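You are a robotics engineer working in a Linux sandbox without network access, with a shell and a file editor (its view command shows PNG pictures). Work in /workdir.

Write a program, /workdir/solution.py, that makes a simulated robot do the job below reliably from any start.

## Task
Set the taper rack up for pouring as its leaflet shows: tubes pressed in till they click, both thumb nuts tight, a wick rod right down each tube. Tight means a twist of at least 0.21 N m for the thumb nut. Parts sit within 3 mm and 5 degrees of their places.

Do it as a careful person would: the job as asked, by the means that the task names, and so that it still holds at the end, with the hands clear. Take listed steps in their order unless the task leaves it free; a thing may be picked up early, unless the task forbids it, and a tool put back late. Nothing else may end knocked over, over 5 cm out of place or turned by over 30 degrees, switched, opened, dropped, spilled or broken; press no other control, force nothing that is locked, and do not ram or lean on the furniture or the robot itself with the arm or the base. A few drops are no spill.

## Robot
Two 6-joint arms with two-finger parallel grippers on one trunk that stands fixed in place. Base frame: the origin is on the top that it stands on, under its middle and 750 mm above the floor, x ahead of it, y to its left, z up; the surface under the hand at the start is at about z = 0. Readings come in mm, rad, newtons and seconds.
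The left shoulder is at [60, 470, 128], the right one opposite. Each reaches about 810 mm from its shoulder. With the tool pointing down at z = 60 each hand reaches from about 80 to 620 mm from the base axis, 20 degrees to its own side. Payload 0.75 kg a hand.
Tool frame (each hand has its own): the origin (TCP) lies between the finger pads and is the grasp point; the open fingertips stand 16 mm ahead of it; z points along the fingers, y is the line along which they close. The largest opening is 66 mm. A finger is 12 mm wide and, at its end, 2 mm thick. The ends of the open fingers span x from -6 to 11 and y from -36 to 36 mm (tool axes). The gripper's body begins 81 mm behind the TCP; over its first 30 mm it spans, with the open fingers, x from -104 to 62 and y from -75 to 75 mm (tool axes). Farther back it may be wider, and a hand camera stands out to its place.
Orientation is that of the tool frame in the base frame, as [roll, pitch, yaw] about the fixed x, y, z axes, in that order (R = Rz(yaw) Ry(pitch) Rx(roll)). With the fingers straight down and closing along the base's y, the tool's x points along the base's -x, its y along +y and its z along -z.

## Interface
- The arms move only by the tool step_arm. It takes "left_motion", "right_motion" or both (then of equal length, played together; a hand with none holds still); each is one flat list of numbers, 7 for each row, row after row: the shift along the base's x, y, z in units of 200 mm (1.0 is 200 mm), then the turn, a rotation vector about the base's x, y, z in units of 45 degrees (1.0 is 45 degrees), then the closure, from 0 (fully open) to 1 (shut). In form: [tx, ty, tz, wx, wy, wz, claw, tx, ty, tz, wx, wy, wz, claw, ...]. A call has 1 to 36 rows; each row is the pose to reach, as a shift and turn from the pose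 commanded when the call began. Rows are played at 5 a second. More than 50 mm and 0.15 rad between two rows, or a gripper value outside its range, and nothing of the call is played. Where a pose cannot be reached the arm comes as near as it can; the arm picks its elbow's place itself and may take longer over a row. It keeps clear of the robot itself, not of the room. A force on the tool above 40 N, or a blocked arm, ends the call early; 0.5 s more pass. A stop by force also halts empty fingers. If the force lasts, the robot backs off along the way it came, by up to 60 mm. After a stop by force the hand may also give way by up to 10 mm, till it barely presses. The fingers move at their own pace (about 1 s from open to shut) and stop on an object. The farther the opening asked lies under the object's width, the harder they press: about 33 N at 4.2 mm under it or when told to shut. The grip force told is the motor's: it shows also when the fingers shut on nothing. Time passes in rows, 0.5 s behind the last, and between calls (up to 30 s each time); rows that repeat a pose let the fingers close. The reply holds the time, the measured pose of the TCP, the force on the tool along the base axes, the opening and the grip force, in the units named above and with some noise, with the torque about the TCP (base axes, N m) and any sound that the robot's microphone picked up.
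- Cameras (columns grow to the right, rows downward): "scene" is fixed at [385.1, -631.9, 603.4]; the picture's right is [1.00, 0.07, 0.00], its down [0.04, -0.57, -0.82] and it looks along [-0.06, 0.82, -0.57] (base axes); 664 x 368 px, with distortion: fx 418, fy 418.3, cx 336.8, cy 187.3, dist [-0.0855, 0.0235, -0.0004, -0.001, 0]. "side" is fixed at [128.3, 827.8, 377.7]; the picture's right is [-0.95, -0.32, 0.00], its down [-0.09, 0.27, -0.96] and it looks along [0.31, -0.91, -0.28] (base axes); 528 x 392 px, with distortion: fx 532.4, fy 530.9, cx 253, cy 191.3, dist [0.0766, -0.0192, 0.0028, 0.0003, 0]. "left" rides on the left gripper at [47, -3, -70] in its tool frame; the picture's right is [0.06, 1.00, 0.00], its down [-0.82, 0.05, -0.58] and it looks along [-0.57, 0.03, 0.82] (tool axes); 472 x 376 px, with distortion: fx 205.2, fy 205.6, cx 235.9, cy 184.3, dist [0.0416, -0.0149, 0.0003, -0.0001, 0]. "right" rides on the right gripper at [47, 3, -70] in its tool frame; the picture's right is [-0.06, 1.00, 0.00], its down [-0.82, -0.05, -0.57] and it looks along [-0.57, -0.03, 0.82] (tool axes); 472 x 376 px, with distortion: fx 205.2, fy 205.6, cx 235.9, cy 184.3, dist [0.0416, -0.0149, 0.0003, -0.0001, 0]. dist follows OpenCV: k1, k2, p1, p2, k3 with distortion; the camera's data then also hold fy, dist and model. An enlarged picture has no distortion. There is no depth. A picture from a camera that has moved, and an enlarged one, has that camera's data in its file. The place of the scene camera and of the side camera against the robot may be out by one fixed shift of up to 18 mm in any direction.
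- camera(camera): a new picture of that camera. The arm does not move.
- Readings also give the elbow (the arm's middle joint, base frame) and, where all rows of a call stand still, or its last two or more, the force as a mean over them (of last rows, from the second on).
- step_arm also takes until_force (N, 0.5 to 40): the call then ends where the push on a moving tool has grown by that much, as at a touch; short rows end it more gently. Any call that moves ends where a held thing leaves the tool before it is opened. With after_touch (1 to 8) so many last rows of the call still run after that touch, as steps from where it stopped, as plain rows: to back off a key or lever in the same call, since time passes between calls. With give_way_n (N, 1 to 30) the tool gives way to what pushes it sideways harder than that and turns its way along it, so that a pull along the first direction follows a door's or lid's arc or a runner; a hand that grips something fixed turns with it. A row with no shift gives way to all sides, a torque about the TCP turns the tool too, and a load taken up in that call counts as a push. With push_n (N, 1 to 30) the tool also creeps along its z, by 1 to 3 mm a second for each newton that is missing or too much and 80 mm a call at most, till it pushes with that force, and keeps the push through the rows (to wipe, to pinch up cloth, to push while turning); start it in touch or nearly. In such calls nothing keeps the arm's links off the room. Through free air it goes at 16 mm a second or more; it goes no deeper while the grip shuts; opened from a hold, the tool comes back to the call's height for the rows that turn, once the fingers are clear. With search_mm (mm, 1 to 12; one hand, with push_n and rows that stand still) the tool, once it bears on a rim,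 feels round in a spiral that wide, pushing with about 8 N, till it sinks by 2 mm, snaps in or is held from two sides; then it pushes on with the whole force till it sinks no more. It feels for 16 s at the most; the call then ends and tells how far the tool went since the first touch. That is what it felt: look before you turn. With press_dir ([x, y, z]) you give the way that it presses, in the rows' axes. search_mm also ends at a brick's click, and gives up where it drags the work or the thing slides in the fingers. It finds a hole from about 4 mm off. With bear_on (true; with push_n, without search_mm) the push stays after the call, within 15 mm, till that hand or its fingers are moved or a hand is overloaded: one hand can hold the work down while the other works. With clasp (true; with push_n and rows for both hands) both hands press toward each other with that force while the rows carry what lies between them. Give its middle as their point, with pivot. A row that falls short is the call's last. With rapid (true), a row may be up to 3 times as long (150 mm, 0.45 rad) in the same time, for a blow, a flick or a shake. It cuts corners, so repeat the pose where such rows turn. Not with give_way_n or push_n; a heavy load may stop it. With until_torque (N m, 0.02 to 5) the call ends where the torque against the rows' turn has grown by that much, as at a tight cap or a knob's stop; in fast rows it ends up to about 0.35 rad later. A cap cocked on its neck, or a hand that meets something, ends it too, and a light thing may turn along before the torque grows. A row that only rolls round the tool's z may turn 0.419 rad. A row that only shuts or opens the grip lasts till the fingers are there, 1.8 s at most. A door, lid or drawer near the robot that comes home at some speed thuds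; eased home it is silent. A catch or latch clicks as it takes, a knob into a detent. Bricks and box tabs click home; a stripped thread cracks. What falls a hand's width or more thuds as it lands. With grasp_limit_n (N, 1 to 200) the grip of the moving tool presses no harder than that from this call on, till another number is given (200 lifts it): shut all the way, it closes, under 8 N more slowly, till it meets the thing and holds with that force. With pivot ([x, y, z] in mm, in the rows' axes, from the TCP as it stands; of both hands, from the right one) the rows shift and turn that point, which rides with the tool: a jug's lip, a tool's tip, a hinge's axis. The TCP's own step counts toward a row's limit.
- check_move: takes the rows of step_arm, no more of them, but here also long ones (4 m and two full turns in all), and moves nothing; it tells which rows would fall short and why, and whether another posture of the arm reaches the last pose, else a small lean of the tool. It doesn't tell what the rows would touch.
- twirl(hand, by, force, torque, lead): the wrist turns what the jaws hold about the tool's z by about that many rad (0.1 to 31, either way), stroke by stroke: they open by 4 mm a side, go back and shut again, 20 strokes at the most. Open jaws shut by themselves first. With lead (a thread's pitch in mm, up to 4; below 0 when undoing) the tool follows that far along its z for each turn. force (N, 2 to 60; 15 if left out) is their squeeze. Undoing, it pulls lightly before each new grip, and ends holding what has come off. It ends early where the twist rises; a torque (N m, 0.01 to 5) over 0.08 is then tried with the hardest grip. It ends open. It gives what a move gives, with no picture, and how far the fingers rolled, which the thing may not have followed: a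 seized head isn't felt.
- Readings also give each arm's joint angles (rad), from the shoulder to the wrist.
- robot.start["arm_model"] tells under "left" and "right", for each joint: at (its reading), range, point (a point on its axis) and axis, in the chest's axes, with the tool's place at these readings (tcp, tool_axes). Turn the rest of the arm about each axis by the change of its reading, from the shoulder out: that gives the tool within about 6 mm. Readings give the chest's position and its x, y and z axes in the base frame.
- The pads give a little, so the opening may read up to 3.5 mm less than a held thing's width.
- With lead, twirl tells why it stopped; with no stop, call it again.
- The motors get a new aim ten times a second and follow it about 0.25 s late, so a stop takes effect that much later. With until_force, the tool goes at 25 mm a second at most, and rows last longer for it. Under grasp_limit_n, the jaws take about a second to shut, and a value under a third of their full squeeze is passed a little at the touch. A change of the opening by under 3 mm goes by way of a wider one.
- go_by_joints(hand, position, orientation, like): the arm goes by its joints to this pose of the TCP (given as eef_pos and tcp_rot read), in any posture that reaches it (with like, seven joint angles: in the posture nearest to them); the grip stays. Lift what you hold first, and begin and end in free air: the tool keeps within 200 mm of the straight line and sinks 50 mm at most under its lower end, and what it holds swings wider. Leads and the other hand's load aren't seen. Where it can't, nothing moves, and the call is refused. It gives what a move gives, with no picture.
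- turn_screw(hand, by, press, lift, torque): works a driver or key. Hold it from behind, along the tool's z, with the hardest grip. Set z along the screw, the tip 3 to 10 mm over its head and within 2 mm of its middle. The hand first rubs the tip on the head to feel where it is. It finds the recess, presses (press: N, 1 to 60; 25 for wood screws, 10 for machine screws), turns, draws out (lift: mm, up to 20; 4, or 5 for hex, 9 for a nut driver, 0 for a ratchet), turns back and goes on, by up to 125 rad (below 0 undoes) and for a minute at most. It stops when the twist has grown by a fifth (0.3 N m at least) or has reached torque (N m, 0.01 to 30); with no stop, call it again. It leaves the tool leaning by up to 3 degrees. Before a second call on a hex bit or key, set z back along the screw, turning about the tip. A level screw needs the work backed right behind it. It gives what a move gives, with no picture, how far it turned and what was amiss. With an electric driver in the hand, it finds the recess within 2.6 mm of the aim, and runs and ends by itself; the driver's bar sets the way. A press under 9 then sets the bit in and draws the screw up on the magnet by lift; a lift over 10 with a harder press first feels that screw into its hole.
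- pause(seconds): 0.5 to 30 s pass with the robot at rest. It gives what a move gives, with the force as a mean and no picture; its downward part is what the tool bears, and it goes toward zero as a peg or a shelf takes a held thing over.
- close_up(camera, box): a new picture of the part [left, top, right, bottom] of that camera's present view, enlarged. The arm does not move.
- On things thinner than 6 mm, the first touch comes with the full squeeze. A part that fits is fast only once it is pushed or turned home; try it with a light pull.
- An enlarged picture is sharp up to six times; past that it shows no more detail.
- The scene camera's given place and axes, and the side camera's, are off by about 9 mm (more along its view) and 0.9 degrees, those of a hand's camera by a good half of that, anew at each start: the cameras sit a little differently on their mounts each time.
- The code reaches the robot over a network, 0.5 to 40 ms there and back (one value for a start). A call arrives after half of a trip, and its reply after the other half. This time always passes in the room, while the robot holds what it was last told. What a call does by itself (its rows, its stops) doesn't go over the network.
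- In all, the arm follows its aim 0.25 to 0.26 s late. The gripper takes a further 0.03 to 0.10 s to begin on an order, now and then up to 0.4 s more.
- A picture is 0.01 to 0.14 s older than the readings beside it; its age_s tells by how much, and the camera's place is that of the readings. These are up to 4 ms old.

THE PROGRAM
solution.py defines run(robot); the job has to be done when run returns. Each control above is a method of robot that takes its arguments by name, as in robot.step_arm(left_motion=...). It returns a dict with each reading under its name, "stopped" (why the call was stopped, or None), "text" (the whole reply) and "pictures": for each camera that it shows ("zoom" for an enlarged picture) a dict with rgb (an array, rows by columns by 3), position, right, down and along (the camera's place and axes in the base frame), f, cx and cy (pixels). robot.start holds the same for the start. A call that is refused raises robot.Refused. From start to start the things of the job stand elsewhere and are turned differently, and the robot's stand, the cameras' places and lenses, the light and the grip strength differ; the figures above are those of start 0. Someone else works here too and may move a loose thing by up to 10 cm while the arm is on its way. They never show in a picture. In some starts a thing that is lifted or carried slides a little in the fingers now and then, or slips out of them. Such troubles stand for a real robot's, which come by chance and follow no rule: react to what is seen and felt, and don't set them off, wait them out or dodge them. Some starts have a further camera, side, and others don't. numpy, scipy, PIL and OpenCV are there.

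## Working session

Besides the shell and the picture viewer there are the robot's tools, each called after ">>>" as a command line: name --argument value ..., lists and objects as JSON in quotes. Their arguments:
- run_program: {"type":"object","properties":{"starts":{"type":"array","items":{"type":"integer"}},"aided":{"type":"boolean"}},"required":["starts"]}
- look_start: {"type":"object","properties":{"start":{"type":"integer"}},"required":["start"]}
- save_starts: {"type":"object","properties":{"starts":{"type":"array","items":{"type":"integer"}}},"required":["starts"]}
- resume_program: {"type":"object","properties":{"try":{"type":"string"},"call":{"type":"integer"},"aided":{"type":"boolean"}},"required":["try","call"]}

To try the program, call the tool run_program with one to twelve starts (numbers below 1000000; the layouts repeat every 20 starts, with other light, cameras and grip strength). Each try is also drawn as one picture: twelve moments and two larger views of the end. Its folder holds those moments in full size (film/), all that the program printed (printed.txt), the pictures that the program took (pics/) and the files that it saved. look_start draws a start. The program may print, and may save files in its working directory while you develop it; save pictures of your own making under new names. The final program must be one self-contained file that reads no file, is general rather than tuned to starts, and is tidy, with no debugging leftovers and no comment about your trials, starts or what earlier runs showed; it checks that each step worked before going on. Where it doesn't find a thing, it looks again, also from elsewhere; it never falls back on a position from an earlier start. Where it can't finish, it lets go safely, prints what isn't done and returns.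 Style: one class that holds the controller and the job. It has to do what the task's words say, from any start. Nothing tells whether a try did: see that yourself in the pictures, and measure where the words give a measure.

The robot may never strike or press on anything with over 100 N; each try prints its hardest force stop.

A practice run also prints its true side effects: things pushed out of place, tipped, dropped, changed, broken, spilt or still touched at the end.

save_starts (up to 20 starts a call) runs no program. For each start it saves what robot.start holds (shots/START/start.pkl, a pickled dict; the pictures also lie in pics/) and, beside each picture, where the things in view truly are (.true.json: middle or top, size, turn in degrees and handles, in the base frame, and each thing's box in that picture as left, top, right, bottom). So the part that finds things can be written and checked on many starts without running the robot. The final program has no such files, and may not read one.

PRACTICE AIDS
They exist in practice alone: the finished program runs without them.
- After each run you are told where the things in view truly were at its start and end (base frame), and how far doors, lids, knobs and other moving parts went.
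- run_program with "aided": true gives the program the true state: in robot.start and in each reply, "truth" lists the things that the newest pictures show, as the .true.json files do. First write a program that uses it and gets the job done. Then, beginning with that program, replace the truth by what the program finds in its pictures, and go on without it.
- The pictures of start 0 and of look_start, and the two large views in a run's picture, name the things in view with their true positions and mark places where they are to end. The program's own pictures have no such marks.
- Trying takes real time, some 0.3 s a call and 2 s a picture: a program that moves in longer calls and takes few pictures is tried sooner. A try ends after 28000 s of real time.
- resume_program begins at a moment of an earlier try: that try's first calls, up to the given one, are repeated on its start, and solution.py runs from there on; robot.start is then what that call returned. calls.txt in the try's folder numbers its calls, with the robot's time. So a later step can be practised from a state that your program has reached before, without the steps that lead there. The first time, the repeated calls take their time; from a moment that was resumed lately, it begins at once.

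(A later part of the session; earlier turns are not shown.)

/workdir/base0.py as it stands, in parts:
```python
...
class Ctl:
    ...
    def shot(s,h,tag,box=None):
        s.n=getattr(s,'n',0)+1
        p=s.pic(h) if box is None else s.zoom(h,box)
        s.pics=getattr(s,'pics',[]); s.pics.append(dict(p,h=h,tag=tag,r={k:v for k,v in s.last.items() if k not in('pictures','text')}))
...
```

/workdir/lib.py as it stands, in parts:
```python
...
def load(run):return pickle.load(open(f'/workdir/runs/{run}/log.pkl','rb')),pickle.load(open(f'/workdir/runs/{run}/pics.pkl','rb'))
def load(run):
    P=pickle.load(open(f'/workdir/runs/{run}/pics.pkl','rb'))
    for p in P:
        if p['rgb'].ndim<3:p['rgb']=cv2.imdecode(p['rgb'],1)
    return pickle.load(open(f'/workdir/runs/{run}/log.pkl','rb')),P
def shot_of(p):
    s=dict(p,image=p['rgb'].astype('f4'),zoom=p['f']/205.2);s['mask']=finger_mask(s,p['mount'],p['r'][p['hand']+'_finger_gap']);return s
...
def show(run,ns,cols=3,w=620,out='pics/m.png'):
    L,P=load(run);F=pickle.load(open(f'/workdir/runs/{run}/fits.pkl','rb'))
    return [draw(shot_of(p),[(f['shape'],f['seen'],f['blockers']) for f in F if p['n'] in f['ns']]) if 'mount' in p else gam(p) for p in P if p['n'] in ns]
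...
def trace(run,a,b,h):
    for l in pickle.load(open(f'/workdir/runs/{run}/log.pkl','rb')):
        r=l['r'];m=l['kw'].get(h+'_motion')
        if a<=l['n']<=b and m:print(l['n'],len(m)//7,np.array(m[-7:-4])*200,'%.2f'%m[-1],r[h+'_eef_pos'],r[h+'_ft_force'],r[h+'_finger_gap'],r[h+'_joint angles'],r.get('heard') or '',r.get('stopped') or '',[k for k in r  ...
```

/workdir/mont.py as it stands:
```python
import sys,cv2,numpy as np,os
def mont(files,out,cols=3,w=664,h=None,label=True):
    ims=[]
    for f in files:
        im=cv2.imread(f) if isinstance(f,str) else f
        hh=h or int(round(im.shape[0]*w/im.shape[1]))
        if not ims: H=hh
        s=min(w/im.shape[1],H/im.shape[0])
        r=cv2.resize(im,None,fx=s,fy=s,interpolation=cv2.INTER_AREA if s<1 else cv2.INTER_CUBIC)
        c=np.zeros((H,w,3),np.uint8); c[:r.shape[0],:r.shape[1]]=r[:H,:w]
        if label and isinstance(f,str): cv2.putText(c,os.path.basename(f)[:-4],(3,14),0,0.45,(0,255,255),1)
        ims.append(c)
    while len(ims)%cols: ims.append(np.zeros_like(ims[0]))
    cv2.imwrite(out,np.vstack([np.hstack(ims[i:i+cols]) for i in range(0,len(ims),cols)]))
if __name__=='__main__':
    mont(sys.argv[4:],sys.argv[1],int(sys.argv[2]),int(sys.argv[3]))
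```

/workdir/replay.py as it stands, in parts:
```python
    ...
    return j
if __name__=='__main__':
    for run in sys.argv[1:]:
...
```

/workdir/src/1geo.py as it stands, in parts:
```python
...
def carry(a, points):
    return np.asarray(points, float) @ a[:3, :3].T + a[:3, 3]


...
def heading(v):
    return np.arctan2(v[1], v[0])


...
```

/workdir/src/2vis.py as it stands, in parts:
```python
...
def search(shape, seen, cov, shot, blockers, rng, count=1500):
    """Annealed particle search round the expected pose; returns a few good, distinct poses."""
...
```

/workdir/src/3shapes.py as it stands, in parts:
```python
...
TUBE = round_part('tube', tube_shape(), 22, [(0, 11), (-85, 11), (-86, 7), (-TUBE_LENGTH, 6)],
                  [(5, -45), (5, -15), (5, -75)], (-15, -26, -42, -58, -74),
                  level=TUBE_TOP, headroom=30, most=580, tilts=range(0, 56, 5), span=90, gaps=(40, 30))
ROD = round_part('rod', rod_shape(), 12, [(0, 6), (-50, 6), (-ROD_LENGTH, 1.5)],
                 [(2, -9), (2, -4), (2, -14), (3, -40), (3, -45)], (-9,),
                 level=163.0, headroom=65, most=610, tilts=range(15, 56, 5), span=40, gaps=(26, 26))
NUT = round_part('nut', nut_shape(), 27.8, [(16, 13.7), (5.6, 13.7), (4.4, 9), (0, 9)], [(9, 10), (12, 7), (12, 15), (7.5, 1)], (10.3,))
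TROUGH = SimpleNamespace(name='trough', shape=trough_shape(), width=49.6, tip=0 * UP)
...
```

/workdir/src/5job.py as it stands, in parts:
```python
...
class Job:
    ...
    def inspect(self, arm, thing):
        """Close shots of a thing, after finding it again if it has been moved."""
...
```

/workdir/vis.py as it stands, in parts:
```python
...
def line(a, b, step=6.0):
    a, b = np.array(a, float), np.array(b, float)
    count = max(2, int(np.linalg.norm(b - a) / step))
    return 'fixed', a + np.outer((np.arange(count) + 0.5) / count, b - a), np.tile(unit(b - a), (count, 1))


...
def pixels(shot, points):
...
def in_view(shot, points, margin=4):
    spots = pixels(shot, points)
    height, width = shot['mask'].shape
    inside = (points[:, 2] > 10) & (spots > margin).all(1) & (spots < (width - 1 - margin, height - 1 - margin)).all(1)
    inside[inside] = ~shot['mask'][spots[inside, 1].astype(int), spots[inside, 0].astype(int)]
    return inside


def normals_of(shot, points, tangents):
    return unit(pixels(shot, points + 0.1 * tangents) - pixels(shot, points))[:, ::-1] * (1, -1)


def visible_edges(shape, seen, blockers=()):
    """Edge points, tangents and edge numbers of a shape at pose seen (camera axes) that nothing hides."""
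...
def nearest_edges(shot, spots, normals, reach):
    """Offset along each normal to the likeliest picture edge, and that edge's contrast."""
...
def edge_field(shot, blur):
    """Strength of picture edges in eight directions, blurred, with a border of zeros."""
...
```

```bash
cd /workdir; grep -v "TRUE\|  spot" runs/033_start118/out.txt | awk '/^#257 /,0' | cut -c1-170 | head -50; python3 - <<'E'
from lib import *
trace('033_start118',263,283,'left')
ims=show('033_start118',[163,165,169,262,274,285])+show('033_start104',[509,513,640,689,688])
mont(ims,4,480,'pics/m.png') if 0 else None
import inspect;print(inspect.signature(mont))
E
cat show.py
```

```text
#257 t454    step_arm STOP stopped in row 14 (left hand): until_force HEARD snap
#257 t454   sink (26, 9) [  0.31   0.34 -15.49] F [ 1.7 -1.  -5.1] latched 3
#259 t457   lift 45 [-0.57 -0.37  0.19  1.99 -3.08 52.15] gap 29.7 grip 0.1 F [ 0.6  0.3 -2.5]
#259 t457 ===== press_tubes
#263 t462 locate left rack True 0.72 [316.76 112.45  85.27] moved [-0.14  0.05  0.11 -0.12 -0.6  -0.45]
#269 t475   settle 4 [0.3  0.45 1.02] stretch 449 tilt 0
#270 t478    step_arm STOP stopped in row 14 (left hand): until_force HEARD pop
#270 t478   sink (24, 11) [ -0.04   0.81 -12.41] F [-0.5 -0.2  1.3] latched 2
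#271 t480   lift 40 [ 0.18  0.14  0.2  -0.19 -0.12 43.82] gap 13.2 grip 0.1 F [ 0.4 -0.2 -2.3]
#274 t482 locate left rack True 0.72 [316.71 112.72  85.24] moved [-0.04  0.06 -0.04  0.02 -0.13 -0.52]
#280 t496   settle 4 [ 0.44 -0.24  0.11] stretch 475 tilt 0
#281 t499    step_arm STOP stopped in row 13 (left hand): until_force HEARD pop
#281 t499   sink (24, 11) [  0.26   0.8  -11.54] F [-0.1  0.8 -0.6] latched 1
#282 t500   lift 40 [ 0.35  0.39  0.13  0.31 -0.97 44.3 ] gap 13.4 grip 0.1 F [ 0.2  1.1 -2.2]
#285 t503 locate left rack True 0.73 [316.69 112.81  85.26] moved [-0.06  0.01  0.03  0.01 -0.21 -0.39]
#290 t514   settle 3 [0.42 0.45 0.47] stretch 502 tilt 0
#291 t518    step_arm STOP stopped in row 14 (left hand): until_force HEARD None
#291 t518   sink (24, 11) [ -1.37   0.29 -12.21] F [-0.5 -0.5  0.9] latched 1
#292 t520   lift 40 [ 0.16  0.27 -0.1  -0.95  0.26 46.4 ] gap 13.5 grip 0.1 F [ 0.1  0.  -1.9]
#295 t523 locate left rack True 0.73 [316.65 112.68  85.24] moved [-0.06 -0.01 -0.02 -0.16 -0.2  -0.41]
#299 t532   settle 2 [-0.25 -0.41  1.86] stretch 532 tilt 0
#300 t536   sink (24, 11) [ -0.02   0.46 -25.4 ] F [ 0.4 -1.   1.1] latched 1
#301 t538   lift 40 [ 0.09 -0.06 -0.13 -0.13  0.87 41.6 ] gap 13.3 grip 0.0 F [-0.7 -0.1 -2.5]
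#305 t542 locate left rack True 0.73 [316.39 112.82  85.29] moved [-0.09 -0.05  0.04  0.26 -0.03 -0.36]
#312 t557   settle 5 [ 0.29 -0.46  0.46] stretch 449 tilt 0
#313 t560    step_arm STOP stopped in row 14 (left hand): until_force HEARD None
#313 t560   sink (24, 11) [ -0.25   0.21 -12.03] F [-0.9  0.3  0.2] latched 1
#314 t562   lift 40 [ 0.12  0.02 -0.09  0.2  -0.02 45.33] gap 13.3 grip 0.1 F [-0.4 -0.1 -2.9]
#317 t565 locate left rack True 0.73 [316.46 112.79  85.16] moved [-0.09  0.05 -0.14 -0.22 -0.4  -0.22]
#323 t578   settle 4 [ 0.06 -0.21  0.12] stretch 475 tilt 0
#324 t581    step_arm STOP stopped in row 13 (left hand): until_force HEARD snap
#324 t581   sink (24, 11) [  0.36   0.6  -11.7 ] F [-0.1 -0.5  1.2] latched 2
#325 t583   lift 40 [ 0.43  0.37 -0.06  0.51 -1.07 45.4 ] gap 13.5 grip 0.1 F [ 0.9  0.  -2.1]
#328 t586 locate left rack True 0.73 [316.41 112.63  85.2 ] moved [-0.05  0.06  0.06 -0.39 -0.14 -0.2 ]
#334 t599   settle 4 [ 0.49  0.34 -1.01] stretch 502 tilt 0
#335 t602    step_arm STOP stopped in row 12 (left hand): until_force HEARD pop
#335 t602   sink (24, 11) [  0.13   1.39 -10.53] F [-0.9  2.3 -0.8] latched 1
#336 t604   lift 40 [-0.26 -0.14 -0.19 -0.34 -0.14 45.45] gap 12.6 grip 0.0 F [-0.2 -0.7 -2.3]
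#339 t607 locate left rack True 0.73 [316.7  112.81  85.19] moved [-0.07  0.06  0.01 -0.01 -0.55 -0.34]
#346 t623   settle 5 [ 0.66  0.16 -0.57] stretch 532 tilt 0
#347 t627   sink (24, 11) [ -1.03   1.07 -24.71] F [ 1.  -1.2  2.2] latched 1
#348 t629   lift 40 [ 0.13  0.23 -0.02 -0.62 -0.93 41.81] gap 13.3 grip 0.1 F [-0.2  0.  -2.2]
Trying again: a tube that stands loose does not click in.
#350 t631 ===== press_tubes
#353 t634 locate left rack True 0.74 [316.47 112.81  85.18] moved [-0.04 -0.03 -0.02  0.05  0.09 -0.25]
#358 t645   settle 3 [-0.45 -0.18  0.43] stretch 449 tilt 0
#359 t648    step_arm STOP stopped in row 13 (left hand): until_force HEARD snap
#359 t648   sink (24, 11) [  1.07   0.01 -12.02] F [-0.9  0.2 -0.7] latched 2
#360 t650   lift 40 [ 0.06  0.19  0.32 -0.19  0.78 44.42] gap 13.0 grip 0.0 F [-0.1 -0.5 -2.3]
#363 t652 locate left rack True 0.73 [316.32 112.81  85.26] moved [-0.05  0.03  0.09 -0.12 -0.02 -0.11]
264 11 [ 5.68 58.64 -3.15] 0.80 [322.5, 174.9, 179.1] [3.5, -4.5, 0.7] 13.2 [0.841, 0.145, 0.0, 1.55, 0.005, 1.471, -0.04]   []
265 3 [  1.54  -0.27 -41.72] 0.80 [324.8, 176.5, 147.7] [0.5, -0.7, 1.4] 13.2 [0.852, 0.168, 0.0, 1.627, -0.03, 1.377, -0.031]   []
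266 8 [  0.46  -0.02 -16.31] 0.80 [323.7, 175.3, 129.2] [1.5, -0.7, 2.2] 13.2 [0.853, 0.18, 0.0, 1.674, -0.026, 1.312, -0.035]   []
267 8 [0.25 0.01 2.18] 0.80 [323.3, 175.5, 130.4] [1.2, -1.2, 1.9] 13.2 [0.852, 0.18, 0.0, 1.669, -0.023, 1.321, -0.031]   []
268 8 [ 0.53 -0.15  0.78] 0.80 [325.6, 174.7, 130.6] [-0.4, 0.6, 0.0] 13.2 [0.852, 0.183, 0.0, 1.663, -0.03, 1.319, -0.03]   []
269 8 [-0.98  0.37  0.47] 0.80 [324.2, 175.8, 132.4] [1.0, -1.1, 1.5] 13.2 [0.853, 0.173, 0.0, 1.672, -0.028, 1.316, -0.026]   []
270 17 [  0.   0. -24.] 0.80 [324.1, 176.6, 120.0] [-0.5, -0.2, 1.3] 13.2 [0.852, 0.183, 0.0, 1.702, -0.028, 1.276, -0.028] pop stopped in row 14 (left hand): the force on the tool changed by as much as was asked; the commanded pose now lies on the row's line, as far along as the tool got []
271 7 [ 0.91 -0.83 53.75] 0.80 [324.1, 176.5, 163.8] [0.4, -0.2, -2.3] 13.2 [0.852, 0.152, 0.0, 1.595, -0.028, 1.417, -0.024]   []
272 10 [-10.17 -58.45  13.  ] 0.00 [314.2, 119.0, 184.9] [-2.1, 3.3, -1.7] 65.2 [0.963, 0.288, 0.0, 1.332, -0.042, 1.566, 0.841]   []
275 11 [ 6.01 19.57 -2.64] 0.80 [321.8, 134.6, 177.3] [3.3, -3.0, 0.4] 13.4 [0.908, 0.25, 0.0, 1.412, 0.0, 1.506, -0.035]   []
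276 3 [ -1.14   0.11 -41.59] 0.80 [320.7, 135.4, 145.4] [0.4, -0.5, 2.5] 13.4 [0.922, 0.262, 0.0, 1.503, -0.028, 1.405, -0.035]   []
277 8 [  0.46   0.46 -14.21] 0.80 [319.9, 137.6, 131.2] [0.5, -1.3, 1.0] 13.4 [0.918, 0.262, 0.0, 1.55, -0.024, 1.353, -0.03]   []
278 8 [ 0.8  -2.11  0.  ] 0.80 [321.1, 134.6, 131.6] [0.7, -0.6, 2.0] 13.4 [0.922, 0.271, 0.0, 1.534, -0.026, 1.36, -0.03]   []
279 8 [-0.31  0.71 -0.31] 0.80 [320.0, 135.5, 131.4] [0.2, 0.5, 0.8] 13.4 [0.922, 0.271, 0.0, 1.536, -0.024, 1.365, -0.03]   []
280 8 [ 0.43 -0.01 -0.11] 0.80 [321.1, 135.3, 131.3] [0.3, -0.5, 1.4] 13.4 [0.92, 0.269, 0.0, 1.539, -0.024, 1.354, -0.031]   []
281 17 [  0.   0. -24.] 0.80 [321.3, 136.1, 119.8] [-0.1, 0.8, -0.6] 13.4 [0.916, 0.279, 0.0, 1.564, -0.023, 1.325, -0.035] pop stopped in row 13 (left hand): the force on the tool changed by as much as was asked; the commanded pose now lies on the row's line, as far along as the tool got []
282 7 [ 0.75 -0.72 55.29] 0.80 [321.8, 135.1, 164.1] [0.2, 1.1, -2.2] 13.4 [0.918, 0.258, 0.0, 1.442, -0.023, 1.475, -0.031]   []
283 11 [ -6.14 -15.75  12.32] 0.00 [316.2, 121.0, 187.2] [-3.1, 4.0, -2.4] 65.7 [0.965, 0.283, 0.0, 1.332, -0.058, 1.566, 0.846]   []
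(files, out, cols=3, w=664, h=None, label=True)
from lib import *
# show.py run n,n,n [run n,n ...]
ims=sum([show(r,[int(x) for x in ns.split(',')]) for r,ns in zip(sys.argv[1::2],sys.argv[2::2])],[])
c=min(3,len(ims)) if len(ims)!=4 else 2
mont(ims,'pics/m.png',c,{1:900,2:700,3:560}[c])
```

```bash
cd /workdir; grep -c "HEARD.*pop" runs/*/out.txt | grep -v ":0"; for f in $(grep -l "HEARD.*pop" runs/*/out.txt | grep -v 033_start118); do echo == $f; grep "HEARD.*pop\|HEARD.*snap\|=====" $f | grep -B1 -A4 "pop" | cut -c1-140 | head -16; done; python3 show.py 033_start118 163,165,169 033_start104 509,640,689
```

```text
runs/009_start4/out.txt:1
runs/011_start16/out.txt:1
runs/011_start4/out.txt:1
runs/013_start4/out.txt:1
runs/014_start16/out.txt:1
runs/017_start0/out.txt:1
runs/018_start21/out.txt:1
runs/018_start32/out.txt:1
runs/020_start8/out.txt:1
runs/021_start5/out.txt:1
runs/025_start50/out.txt:1
runs/031_start25/out.txt:4
runs/032_start20/out.txt:1
runs/032_start55/out.txt:1
runs/033_start101/out.txt:1
runs/033_start103/out.txt:4
runs/033_start104/out.txt:2
runs/033_start115/out.txt:1
runs/033_start118/out.txt:10
== runs/009_start4/out.txt
#185 t336    step_arm STOP stopped in row 21 (left hand): the force on the tool changed by as much as was asked; the commanded pose now lies
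== runs/011_start16/out.txt
#131 t248    step_arm STOP stopped in row 14 (left hand): until_force HEARD snap
#167 t312    step_arm STOP None HEARD pop, pop, pop
== runs/011_start4/out.txt
#115 t214    step_arm STOP stopped in row 15 (left hand): until_force HEARD snap
#154 t283    step_arm STOP stopped in row 4 (left hand): until_force HEARD pop, pop, pop
== runs/013_start4/out.txt
#212 t373    step_arm STOP None HEARD pop
== runs/014_start16/out.txt
#229 t421    step_arm STOP None HEARD pop
== runs/017_start0/out.txt
#349 t671 ===== set_rod (60,)
#369 t707    step_arm STOP None HEARD pop
#376 t724 ===== set_rod (20,)
#403 t770 ===== set_rod (-20,)
#430 t816 ===== set_rod (-60,)
== runs/018_start21/out.txt
#499 t921 ===== set_rod (-20,)
#525 t965    step_arm STOP stopped in row 18 (right hand): until_force HEARD pop
#550 t1004 ===== press_tubes ()
#591 t1097    step_arm STOP stopped in row 12 (left hand): until_force HEARD snap
#592 t1098 ===== set_rod (-60,)
#620 t1145 ===== press_tubes ()
== runs/018_start32/out.txt
#158 t289 ===== set_trough ()
#171 t312    step_arm STOP None HEARD pop
#190 t351 ===== press_tubes ()
#198 t369    step_arm STOP stopped in row 12 (left hand): until_force HEARD snap
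#199 t371 ===== set_nut (115,)
#279 t513 ===== set_nut (-115,)
== runs/020_start8/out.txt
#576 t1044 ===== set_rod
#585 t1058    step_arm STOP stopped in row 6 (right hand): until_force HEARD pop
#586 t1059 ===== set_rod
#596 t1074 ===== set_rod
#605 t1088    step_arm STOP stopped in row 6 (right hand): until_force HEARD snap
#606 t1089 ===== finish
== runs/021_start5/out.txt
#396 t760 ===== set_nut
#409 t785    step_arm STOP None HEARD pop, pop, pop, pop
#605 t1096 ===== set_nut
#813 t1424 ===== set_nut
#823 t1441 ===== set_nut
#1031 t1768 ===== set_nut
== runs/025_start50/out.txt
#174 t333 ===== set_nut
#200 t379    step_arm STOP None HEARD pop
#266 t494 ===== press_tubes
#311 t598    step_arm STOP stopped in row 11 (right hand): until_force HEARD snap
#312 t600 ===== set_nut
#392 t740 ===== set_rod
== runs/031_start25/out.txt
#138 t283    step_arm STOP None HEARD snap
#139 t285    step_arm STOP None HEARD pop
#139 t285 ===== set_tube
#145 t297    step_arm STOP None HEARD snap
#146 t298 ===== set_tube
#153 t312 ===== set_tube
--
#174 t356 ===== set_tube
#181 t372    step_arm STOP None HEARD pop
#183 t376    step_arm STOP None HEARD snap
#185 t380    step_arm STOP None HEARD pop
#190 t390    step_arm STOP None HEARD snap
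#191 t392    step_arm STOP None HEARD pop
#191 t392 ===== finish
== runs/032_start20/out.txt
#548 t875 ===== set_rod
#569 t908    step_arm STOP None HEARD pop
#577 t917 ===== press_tubes
#588 t942    step_arm STOP stopped in row 11 (left hand): until_force HEARD snap
#589 t944 ===== set_rod
#624 t996 ===== set_rod
== runs/032_start55/out.txt
#379 t649 ===== set_rod
#404 t686    step_arm STOP None HEARD pop
#407 t689 ===== press_tubes
#413 t701    step_arm STOP stopped in row 12 (left hand): until_force HEARD snap
#414 t703 ===== set_rod
#446 t750 ===== finish
== runs/033_start101/out.txt
#178 t290 ===== set_trough
#196 t323    step_arm STOP None HEARD pop
#198 t326 ===== set_trough
#207 t334 ===== set_trough
#216 t342 ===== set_trough
#296 t519 ===== set_trough
== runs/033_start103/out.txt
#320 t446 ===== set_tube
#360 t530    step_arm STOP None HEARD pop
#373 t560    step_arm STOP stopped in row 16 (left hand): until_force HEARD snap
#375 t563 ===== press_tubes
#463 t738 ===== press_tubes
#534 t882    step_arm STOP stopped in row 13 (left hand): until_force HEARD pop
#561 t936 ===== press_tubes
#571 t958    step_arm STOP stopped in row 13 (left hand): until_force HEARD pop
#584 t984    step_arm STOP stopped in row 14 (left hand): until_force HEARD snap
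#595 t1005    step_arm STOP stopped in row 13 (left hand): until_force HEARD pop
#619 t1055    step_arm STOP stopped in row 13 (left hand): until_force HEARD snap
#642 t1100    step_arm STOP stopped in row 14 (left hand): until_force HEARD snap
#657 t1130 ===== finish
== runs/033_start104/out.txt
#597 t937 ===== set_rod
#619 t980    step_arm STOP None HEARD pop
#624 t998 ===== set_rod
#635 t1030 ===== set_rod
#689 t1125 ===== press_tubes
#749 t1244    step_arm STOP stopped in row 14 (left hand): until_force HEARD pop
#761 t1269 ===== press_tubes
#786 t1318    step_arm STOP stopped in row 14 (left hand): until_force HEARD snap
#832 t1412 ===== press_tubes
#900 t1548 ===== finish
== runs/033_start115/out.txt
#600 t1010 ===== set_rod
#622 t1048    step_arm STOP stopped in row 5 (left hand): until_force HEARD pop
#624 t1051 ===== set_rod
#649 t1094 ===== set_rod
#673 t1136 ===== set_rod
#697 t1177 ===== set_rod
```

View /workdir/pics/m.png

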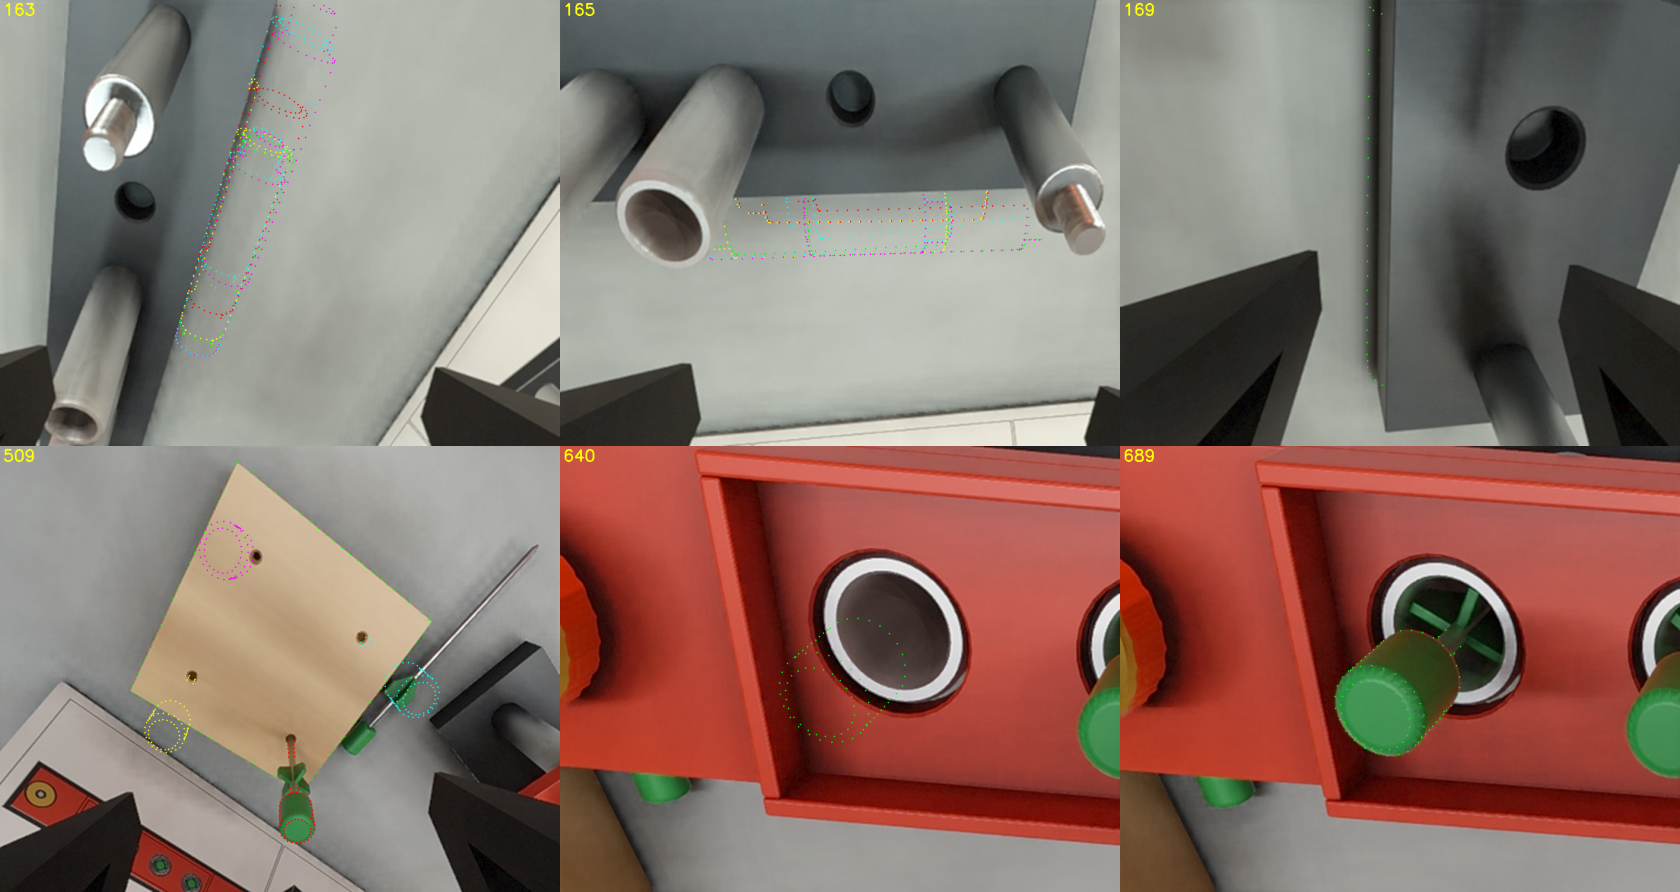

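```bash
cd /workdir; cat src/2vis.py; python3 - <<'E'
import glob,re
for f in sorted(glob.glob('runs/0[23]*/out.txt')):
    L=[l for l in open(f) if 'TRUE' not in l]
    for i,l in enumerate(L):
        if '  confirm' in l and 'None' not in l:
            sc=next(x for x in L[i::-1] if ' scan ' in x)
            m=re.search(r'scan (\w+).*s (0\.\d\d) ',sc[:90])
            nxt=next((x for x in L[i+1:] if 'grasp miss' in x or x.startswith(('Trying','Giving')) or ' scan ' in x),'')
            if m and m[1]!='nut':print(f[5:-8],l.split()[0],m[1],m[2],'OK' if 'grasp' in nxt else nxt[14:50].strip())
E
```

```text
# A shape is a list of edges that show in pictures and a list of solids that hide edges.

def line(a, b, step=6.0):
    a, b = np.array(a, float), np.array(b, float)
    count = max(2, int(np.linalg.norm(b - a) / step))
    return 'fixed', a + np.outer((np.arange(count) + 0.5) / count, b - a), np.tile(unit(b - a), (count, 1))


def ring(x, y, z, radius, count=24):
    angle = np.arange(count) * 2 * np.pi / count
    cos, sin = np.cos(angle), np.sin(angle)
    return 'fixed', np.c_[x + radius * cos, y + radius * sin, z + 0 * cos], np.c_[-sin, cos, 0 * cos]


def flanks(x, y, low, high, radius, step=5.0):
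    count = max(2, int((high - low) / step))
    return 'flanks', np.array([x, y]), radius, low + (high - low) * (np.arange(count) + 0.5) / count


def frame(half_x, half_y, z, step=6.0):
    corners = [(half_x, half_y, z), (-half_x, half_y, z), (-half_x, -half_y, z), (half_x, -half_y, z)]
    return [line(corners[i - 1], corners[i], step) for i in range(4)]


def slab(half_x, half_y, low, high, step=6.0):
    uprights = [line((i * half_x, j * half_y, low), (i * half_x, j * half_y, high), step)
                for i in (-1, 1) for j in (-1, 1)]
    return frame(half_x, half_y, low, step) + frame(half_x, half_y, high, step) + uprights


def box(low, high):
    return 'box', np.array(low, float), np.array(high, float)


def drum(x, y, low, high, radius):
    return 'drum', np.array([x, y, low], float), np.array([radius, radius, high], float)


def edge_points(edges, eye):
    """Points and tangents of the edges as they lie for a camera at eye, and the edge of each."""
    points, tangents = [], []
    for edge in edges:
        if edge[0] == 'fixed':
            points.append(edge[1])
            tangents.append(edge[2])
            continue
        _, middle, radius, heights = edge
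        toward = eye[:2] - middle
        half = np.arccos(min(1.0, radius / (np.linalg.norm(toward) + 1e-9)))
        angle = np.repeat(heading(toward) + np.array([half, -half]), len(heights))
        points.append(np.c_[middle + radius * np.c_[np.cos(angle), np.sin(angle)], np.tile(heights, 2)])
        tangents.append(np.outer(np.repeat([1, -1], len(heights)), UP))
    return np.vstack(points), np.vstack(tangents), np.repeat(np.arange(len(points)), [len(p) for p in points])


def hidden(points, eye, solids, grow=-0.4):
    """Which points lie behind one of the solids, seen from eye."""
    ray, out = eye - points, np.zeros(len(points), bool)
    with np.errstate(all='ignore'):
        for kind, low, high in solids:
            one, two = (low - grow - points) / ray, (high + grow - points) / ray
            enter, leave = np.minimum(one, two), np.maximum(one, two)
            if kind == 'drum':
                off, run = points[:, :2] - low[:2], ray[:, :2]
                a, b = (run * run).sum(1), (off * run).sum(1)
                root = np.sqrt(b * b - a * ((off * off).sum(1) - (high[0] + grow) ** 2))
                enter[:, :2], leave[:, :2] = ((-b - root) / a)[:, None], ((root - b) / a)[:, None]
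            enter, leave = enter.max(1), leave.min(1)
            out |= (enter < leave) & (leave > 0) & (enter < 1)
    return out


# A shot is one picture with its lens data and the mask of the fingers.

def pixels(shot, points):
    depth = np.maximum(points[..., 2], 1.0)
    x, y = points[..., 0] / depth, points[..., 1] / depth
    if 'dist' in shot:
        k1, k2, p1, p2 = (float(k) for k in shot['dist'][:4])
        square = np.minimum(x * x + y * y, 2.5)
        gain = 1 + square * (k1 + square * k2)
        x, y = (x * gain + 2 * p1 * x * y + p2 * (square + 2 * x * x),
                y * gain + 2 * p2 * x * y + p1 * (square + 2 * y * y))
    return np.stack([shot['f'] * x + shot['cx'], shot.get('fy', shot['f']) * y + shot['cy']], -1)


def in_view(shot, points, margin=4):
    spots = pixels(shot, points)
    height, width = shot['mask'].shape
    inside = (points[:, 2] > 10) & (spots > margin).all(1) & (spots < (width - 1 - margin, height - 1 - margin)).all(1)
    inside[inside] = ~shot['mask'][spots[inside, 1].astype(int), spots[inside, 0].astype(int)]
    return inside


def normals_of(shot, points, tangents):
    return unit(pixels(shot, points + 0.1 * tangents) - pixels(shot, points))[:, ::-1] * (1, -1)


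def visible_edges(shape, seen, blockers=()):
    """Edge points, tangents and edge numbers of a shape at pose seen (camera axes) that nothing hides."""
    eye = inv(seen)[:3, 3]
    points, tangents, number = edge_points(shape[0], eye)
    keep = ~hidden(points, eye, shape[1])
    for solids, where, grow in blockers:
        keep &= ~hidden(carry(inv(where) @ seen, points), inv(where)[:3, 3], solids, grow)
    return points[keep], tangents[keep], number[keep]


def nearest_edges(shot, spots, normals, span):
    """Offset along each normal to the likeliest picture edge, and that edge's contrast."""
    steps = np.arange(-np.ceil(span) - 1, np.ceil(span) + 1.1, 0.5)
    along = normals[:, ::-1] * (1, -1)
    profile = 0
    for side in (-1.2, 0, 1.2):
        at = ((spots + side * along)[:, None] + steps[None, :, None] * normals[:, None]).astype(np.float32)
        profile = profile + cv2.remap(shot['image'], at, None, cv2.INTER_CUBIC, borderMode=cv2.BORDER_REPLICATE) / 3
    slope = np.linalg.norm(profile[:, 2:] - profile[:, :-2], axis=2)
    contrast = slope[:, 1:-1] / (profile[:, 2:-2].mean(2) + 40)
    steps = steps[2:-2]
    peak = (slope[:, 1:-1] >= slope[:, 2:]) & (slope[:, 1:-1] > slope[:, :-2])
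    best = (peak * contrast / (contrast + 0.1) * np.exp(-(steps / span) ** 2)).argmax(1)
    row = np.arange(len(spots))
    a, b, c = (slope[row, best + k] for k in range(3))
    offset = steps[best] + np.clip(0.25 * (a - c) / np.minimum(a - 2 * b + c, -1e-6), -0.5, 0.5)
    return offset, (contrast * peak)[row, best]


def edge_field(shot, blur):
    """Strength of sharp picture edges in eight directions, blurred, with a border of zeros."""
    if 'field' not in shot:
        image = cv2.GaussianBlur(np.log(shot['image'] + 20), (0, 0), 0.7)
        dx, dy = cv2.Sobel(image, -1, 1, 0) / 8, cv2.Sobel(image, -1, 0, 1) / 8
        xx, xy, yy = (dx * dx).sum(2), (dx * dy).sum(2), (dy * dy).sum(2)
        across = [np.sqrt(np.abs(xx * np.cos(a) ** 2 + xy * np.sin(2 * a) + yy * np.sin(a) ** 2), dtype=np.float32)
                  for a in np.arange(8) * np.pi / 8]
        layers = np.maximum(np.stack([across[k] - across[k - 4] for k in range(8)], -1), 0)
        layers = np.maximum(layers - cv2.GaussianBlur(layers, (0, 0), 2), 0)
        shot['field'] = {0: layers / (layers + 0.015) * ~shot['mask'][..., None]}
    if blur not in shot['field']:
        soft = cv2.GaussianBlur(shot['field'][0], (0, 0), blur) * np.sqrt(blur)
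        shot['field'][blur] = np.pad(soft, ((1, 1), (1, 1), (0, 0)))
    return shot['field'][blur]


def search(shape, seen, cov, shot, blockers, rng, count=1500):
    """Annealed particle search round the expected pose; returns a few good, distinct poses."""
    points, tangents, _ = visible_edges(shape, seen, blockers)
    keep = carry(seen, points)[:, 2] > 20
    keep[keep] = (np.abs(pixels(shot, carry(seen, points[keep])) - (shot['cx'], shot['cy'])) < 320).all(1)
    if keep.sum() < 10:
        return [seen]
    keep = rng.permutation(np.nonzero(keep)[0])[:160]
    points, tangents = points[keep], tangents[keep]
    normals = normals_of(shot, carry(seen, points), tangents @ seen[:3, :3].T)
    layer = np.round(heading(normals.T) * 8 / np.pi).astype(int) % 8
    root, last = np.linalg.cholesky(cov), np.array(shot['mask'].shape[::-1]) + 1

    def merit(draws, blur):
        twists = draws @ root.T
        axes = (seen[:3, :3] @ Rotation.from_rotvec(twists[:, :3]).as_matrix()).astype(np.float32)
        moved = points.astype(np.float32) @ axes.transpose(0, 2, 1)
        moved += carry(seen, twists[:, 3:]).astype(np.float32)[:, None]
        at = np.clip((pixels(shot, moved) + 1.5).astype(int), 0, last)
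        return edge_field(shot, blur)[at[..., 1], at[..., 0], layer].mean(1) - 0.002 * (draws ** 2).sum(1)

    draws = rng.normal(size=(3 * count, 6))
    for blur in (5, 5, 3, 3, 2, 2, 1, 1):
        elite = draws[np.argsort(-merit(draws, blur))[:count // 15]]
        one, two, three = (elite[rng.integers(len(elite), size=count)] for _ in range(3))
        draws = np.vstack([elite, one + rng.uniform(0, 0.6, (count, 1)) * (two - three)
                           + rng.normal(size=(count, 6)) * 0.01 * blur])
    found = []
    for draw in draws[np.argsort(-merit(draws, 1))[:count // 10]]:
        there = seen @ twisted(root @ draw)
        spots = pixels(shot, carry(there, points))
        if len(found) < 4 and all(np.linalg.norm(spots - other, axis=1).mean() > 2 for _, other in found):
            found.append((there, spots))
    return [there for there, _ in found]


def refine(shape, seen, prior, cov, shots, blockers=(), spans=(4, 2.5, 1.5, 1.5)):
    """Fits a shape's edges to the shots. Returns its pose, the share of edges found and their information."""
    stiffness, share, information = np.linalg.inv(cov), 0.0, np.zeros((6, 6))
    for span in spans:
        points, tangents, _ = visible_edges(shape, seen, blockers)
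        matches, total = [], 0
        for shot in shots:
            keep = np.nonzero(in_view(shot, carry(seen, points)))[0]
            if len(keep) == 0:
                continue
            there, slack = carry(seen, points[keep]), np.sqrt(shot['zoom'])
            spots, normals = pixels(shot, there), normals_of(shot, there, tangents[keep] @ seen[:3, :3].T)
            offset, contrast = nearest_edges(shot, spots, normals, span * slack)
            good = contrast > 0.02
            total += len(keep)
            matches.append((shot, points[keep][good], (spots + offset[:, None] * normals)[good],
                            normals[good] / slack, contrast[good] / (contrast[good] + 0.04)))
        if sum(len(match[1]) for match in matches) < 12:
            return seen, 0.0, np.zeros((6, 6))
        for _ in range(3):
            rows, misses = [], []
            for shot, own, goal, normals, _ in matches:
                there = carry(seen, own)
                spots = pixels(shot, there)
                slope = np.stack([((pixels(shot, there + 0.01 * axis) - spots) * normals).sum(1) * 100
                                  for axis in seen[:3, :3].T], 1)
                rows.append(np.c_[np.cross(own, slope), slope])
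                misses.append(((goal - spots) * normals).sum(1))
            rows, misses = np.vstack(rows), np.concatenate(misses)
            weight = np.concatenate([match[4] for match in matches]) / (1 + (misses / (0.45 * span)) ** 2) ** 2
            information = (rows.T * weight) @ rows
            pull = (rows.T * weight) @ misses - stiffness @ twist_of(inv(prior) @ seen)
            seen = seen @ twisted(np.linalg.solve(information + stiffness, pull))
        share = np.exp(-(misses / 0.8) ** 2).sum() / total
    return seen, share, information
020_start1 #152 tube 0.41 OK
020_start1 #178 tube 0.34 OK
020_start1 #471 rod 0.56 OK
020_start1 #495 rod 0.54 OK
020_start5 #62 tube 0.33 OK
020_start5 #88 tube 0.25 the hand does not come to rest where
020_start5 #130 tube 0.26 the hand does not come to rest where
020_start5 #161 tube 0.26 the hand does not come to rest where
020_start5 #203 tube 0.25 the hand does not come to rest where
020_start5 #233 tube 0.25 the hand does not come to rest where
020_start5 #264 tube 0.27 the hand does not come to rest where
020_start5 #295 tube 0.26 hand does not come to rest where it
020_start8 #521 rod 0.19 OK
021_start5 #61 tube 0.34 OK
021_start5 #87 tube 0.32 OK
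024_start5 #60 tube 0.37 OK
024_start5 #83 tube 0.35 OK
031_start20 #161 tube 0.29 the hand met something in its way.
031_start20 #179 tube 0.18 the arm does not get where it should
031_start20 #201 tube 0.20 the arm does not get where it should
031_start20 #217 tube 0.18 the arm does not get where it should
031_start20 #235 tube 0.23 the arm does not get where it should
031_start20 #258 tube 0.19 arm does not get where it should.
031_start25 #123 tube 0.25 OK
033_start103 #290 tube 0.23 the tube is no longer where it was s
033_start103 #351 tube 0.19 OK
033_start104 #99 tube 0.39 OK
033_start104 #609 rod 0.23 OK
033_start104 #655 rod 0.47 OK
033_start106 #100 tube 0.47 OK
033_start106 #631 rod 0.43 OK
033_start106 #657 rod 0.45 OK
033_start106 #683 rod 0.47 OK
033_start108 #581 rod 0.38 OK
033_start108 #625 rod 0.46 the fingers met something on the way
033_start108 #651 rod 0.44 the fingers met something on the way
033_start108 #677 rod 0.48 the fingers met something on the way
033_start108 #704 rod 0.45 the fingers met something on the way
033_start108 #732 rod 0.45 the fingers met something on the way
033_start108 #758 rod 0.48 the fingers met something on the way
033_start108 #785 rod 0.45 the fingers met something on the way
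033_start108 #812 rod 0.45 fingers met something on the way do
033_start113 #137 tube 0.49 OK
033_start115 #95 tube 0.48 OK
033_start115 #119 tube 0.36 OK
033_start115 #593 rod 0.45 the hand met something in its way.
033_start115 #616 rod 0.45 the fingers met something on the way
033_start115 #640 rod 0.44 the fingers met something on the way
033_start115 #665 rod 0.45 the fingers met something on the way
033_start115 #689 rod 0.45 the fingers met something on the way
033_start115 #713 rod 0.47 the hand met something in its way.
033_start115 #737 rod 0.45 hand met something in its way.
033_start117 #122 tube 0.41 OK
033_start117 #146 tube 0.41 OK
033_start117 #628 rod 0.48 OK
033_start117 #679 rod 0.50 OK
033_start117 #722 rod 0.50 the fingers met something on the way
033_start117 #749 rod 0.49 OK
033_start117 #778 rod 0.47 OK
033_start118 #165 tube 0.20 the fingers met something on the way
033_start118 #197 tube 0.22 OK
033_start118 #232 tube 0.42 OK
```

```bash
cd /workdir; export OMP_NUM_THREADS=1 OPENBLAS_NUM_THREADS=1; cat > y1.py <<'E'
from lib import *
def clar(shot,shape,seen,bl):
    points,tangents,_=visible_edges(shape,seen,bl);there=carry(seen,points);k=in_view(shot,there)
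    if k.sum()<8:return np.nan,np.nan,0
    there,tangents=there[k],tangents[k]
    spots,normals=pixels(shot,there),normals_of(shot,there,tangents@seen[:3,:3].T)
    sl=np.sqrt(shot['zoom'])
    off,c=nearest_edges(shot,spots,normals,1.5*sl)
    layer=np.round(heading(normals.T)*8/np.pi).astype(int)%8;at=(spots+1.5).astype(int)
    return (np.exp(-(off/sl/.8)**2)*(c>.08)).mean(),edge_field(shot,1)[at[:,1],at[:,0],layer].mean(),k.sum()
def name(sh):
    for p in (TUBE,ROD,NUT,TROUGH):
        if len(sh[0])==len(p.shape[0]) and len(sh[1])==len(p.shape[1]):return p.name
out=[]
if __name__=='__main__':
  for d in sorted(glob.glob('runs/03[23]_*')):
    run=d[5:];L,P=load(run);P={p['n']:p for p in P if 'mount' in p};F=pickle.load(open(d+'/fits.pkl','rb'));S={}
    from collections import Counter
    cnt=Counter((tuple(f['ns']),name(f['shape'])) for f in F if f['who']=='spot')
    for i,f in enumerate(F):
        nm=name(f['shape'])
        if f['who']!='spot' or not nm:continue
        ns=f['ns'];kind='confirm' if len(ns)==1 else 'seat' if ns[0]>ns[1] else 'standing' if cnt[tuple(ns),nm]>=4 else 'grasp'
        n=max(ns)
        if n not in S:S={n:shot_of(P[n])}
        out.append((run,i,n,nm,kind,f['share'],*clar(S[n],f['shape'],f['seen'],f['blockers'])))
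  pickle.dump(out,open('y1.pkl','wb'))
E
time python3 y1.py; cat > y2.py <<'E'
import pickle,numpy as np,cv2
o=pickle.load(open('y1.pkl','rb'))
kinds=['standing','grasp','seat','confirm'];names=['tube','rod','nut']
im=np.full((3*330,4*400,3),255,'u1')
for a,nm in enumerate(names):
  for b,k in enumerate(kinds):
    x0,y0=b*400+20,a*330+310
    for t in np.arange(0,1.01,.1):
        cv2.line(im,(int(x0+t*360),y0),(int(x0+t*360),y0-290),(220,)*3);cv2.line(im,(x0,int(y0-t*290)),(x0+360,int(y0-t*290)),(220,)*3)
    cv2.putText(im,nm+' '+k,(x0+5,y0-270),0,.6,(0,0,0))
    for r in o:
        if r[3]==nm and r[4]==k and r[8]:
            cv2.circle(im,(int(x0+r[5]*360),int(y0-r[6]*290)),1,(255,0,0),-1)
cv2.imwrite('pics/m.png',im)
E
python3 y2.py
```

```text
real	1m1.016s
user	0m57.459s
sys	0m1.056s
```

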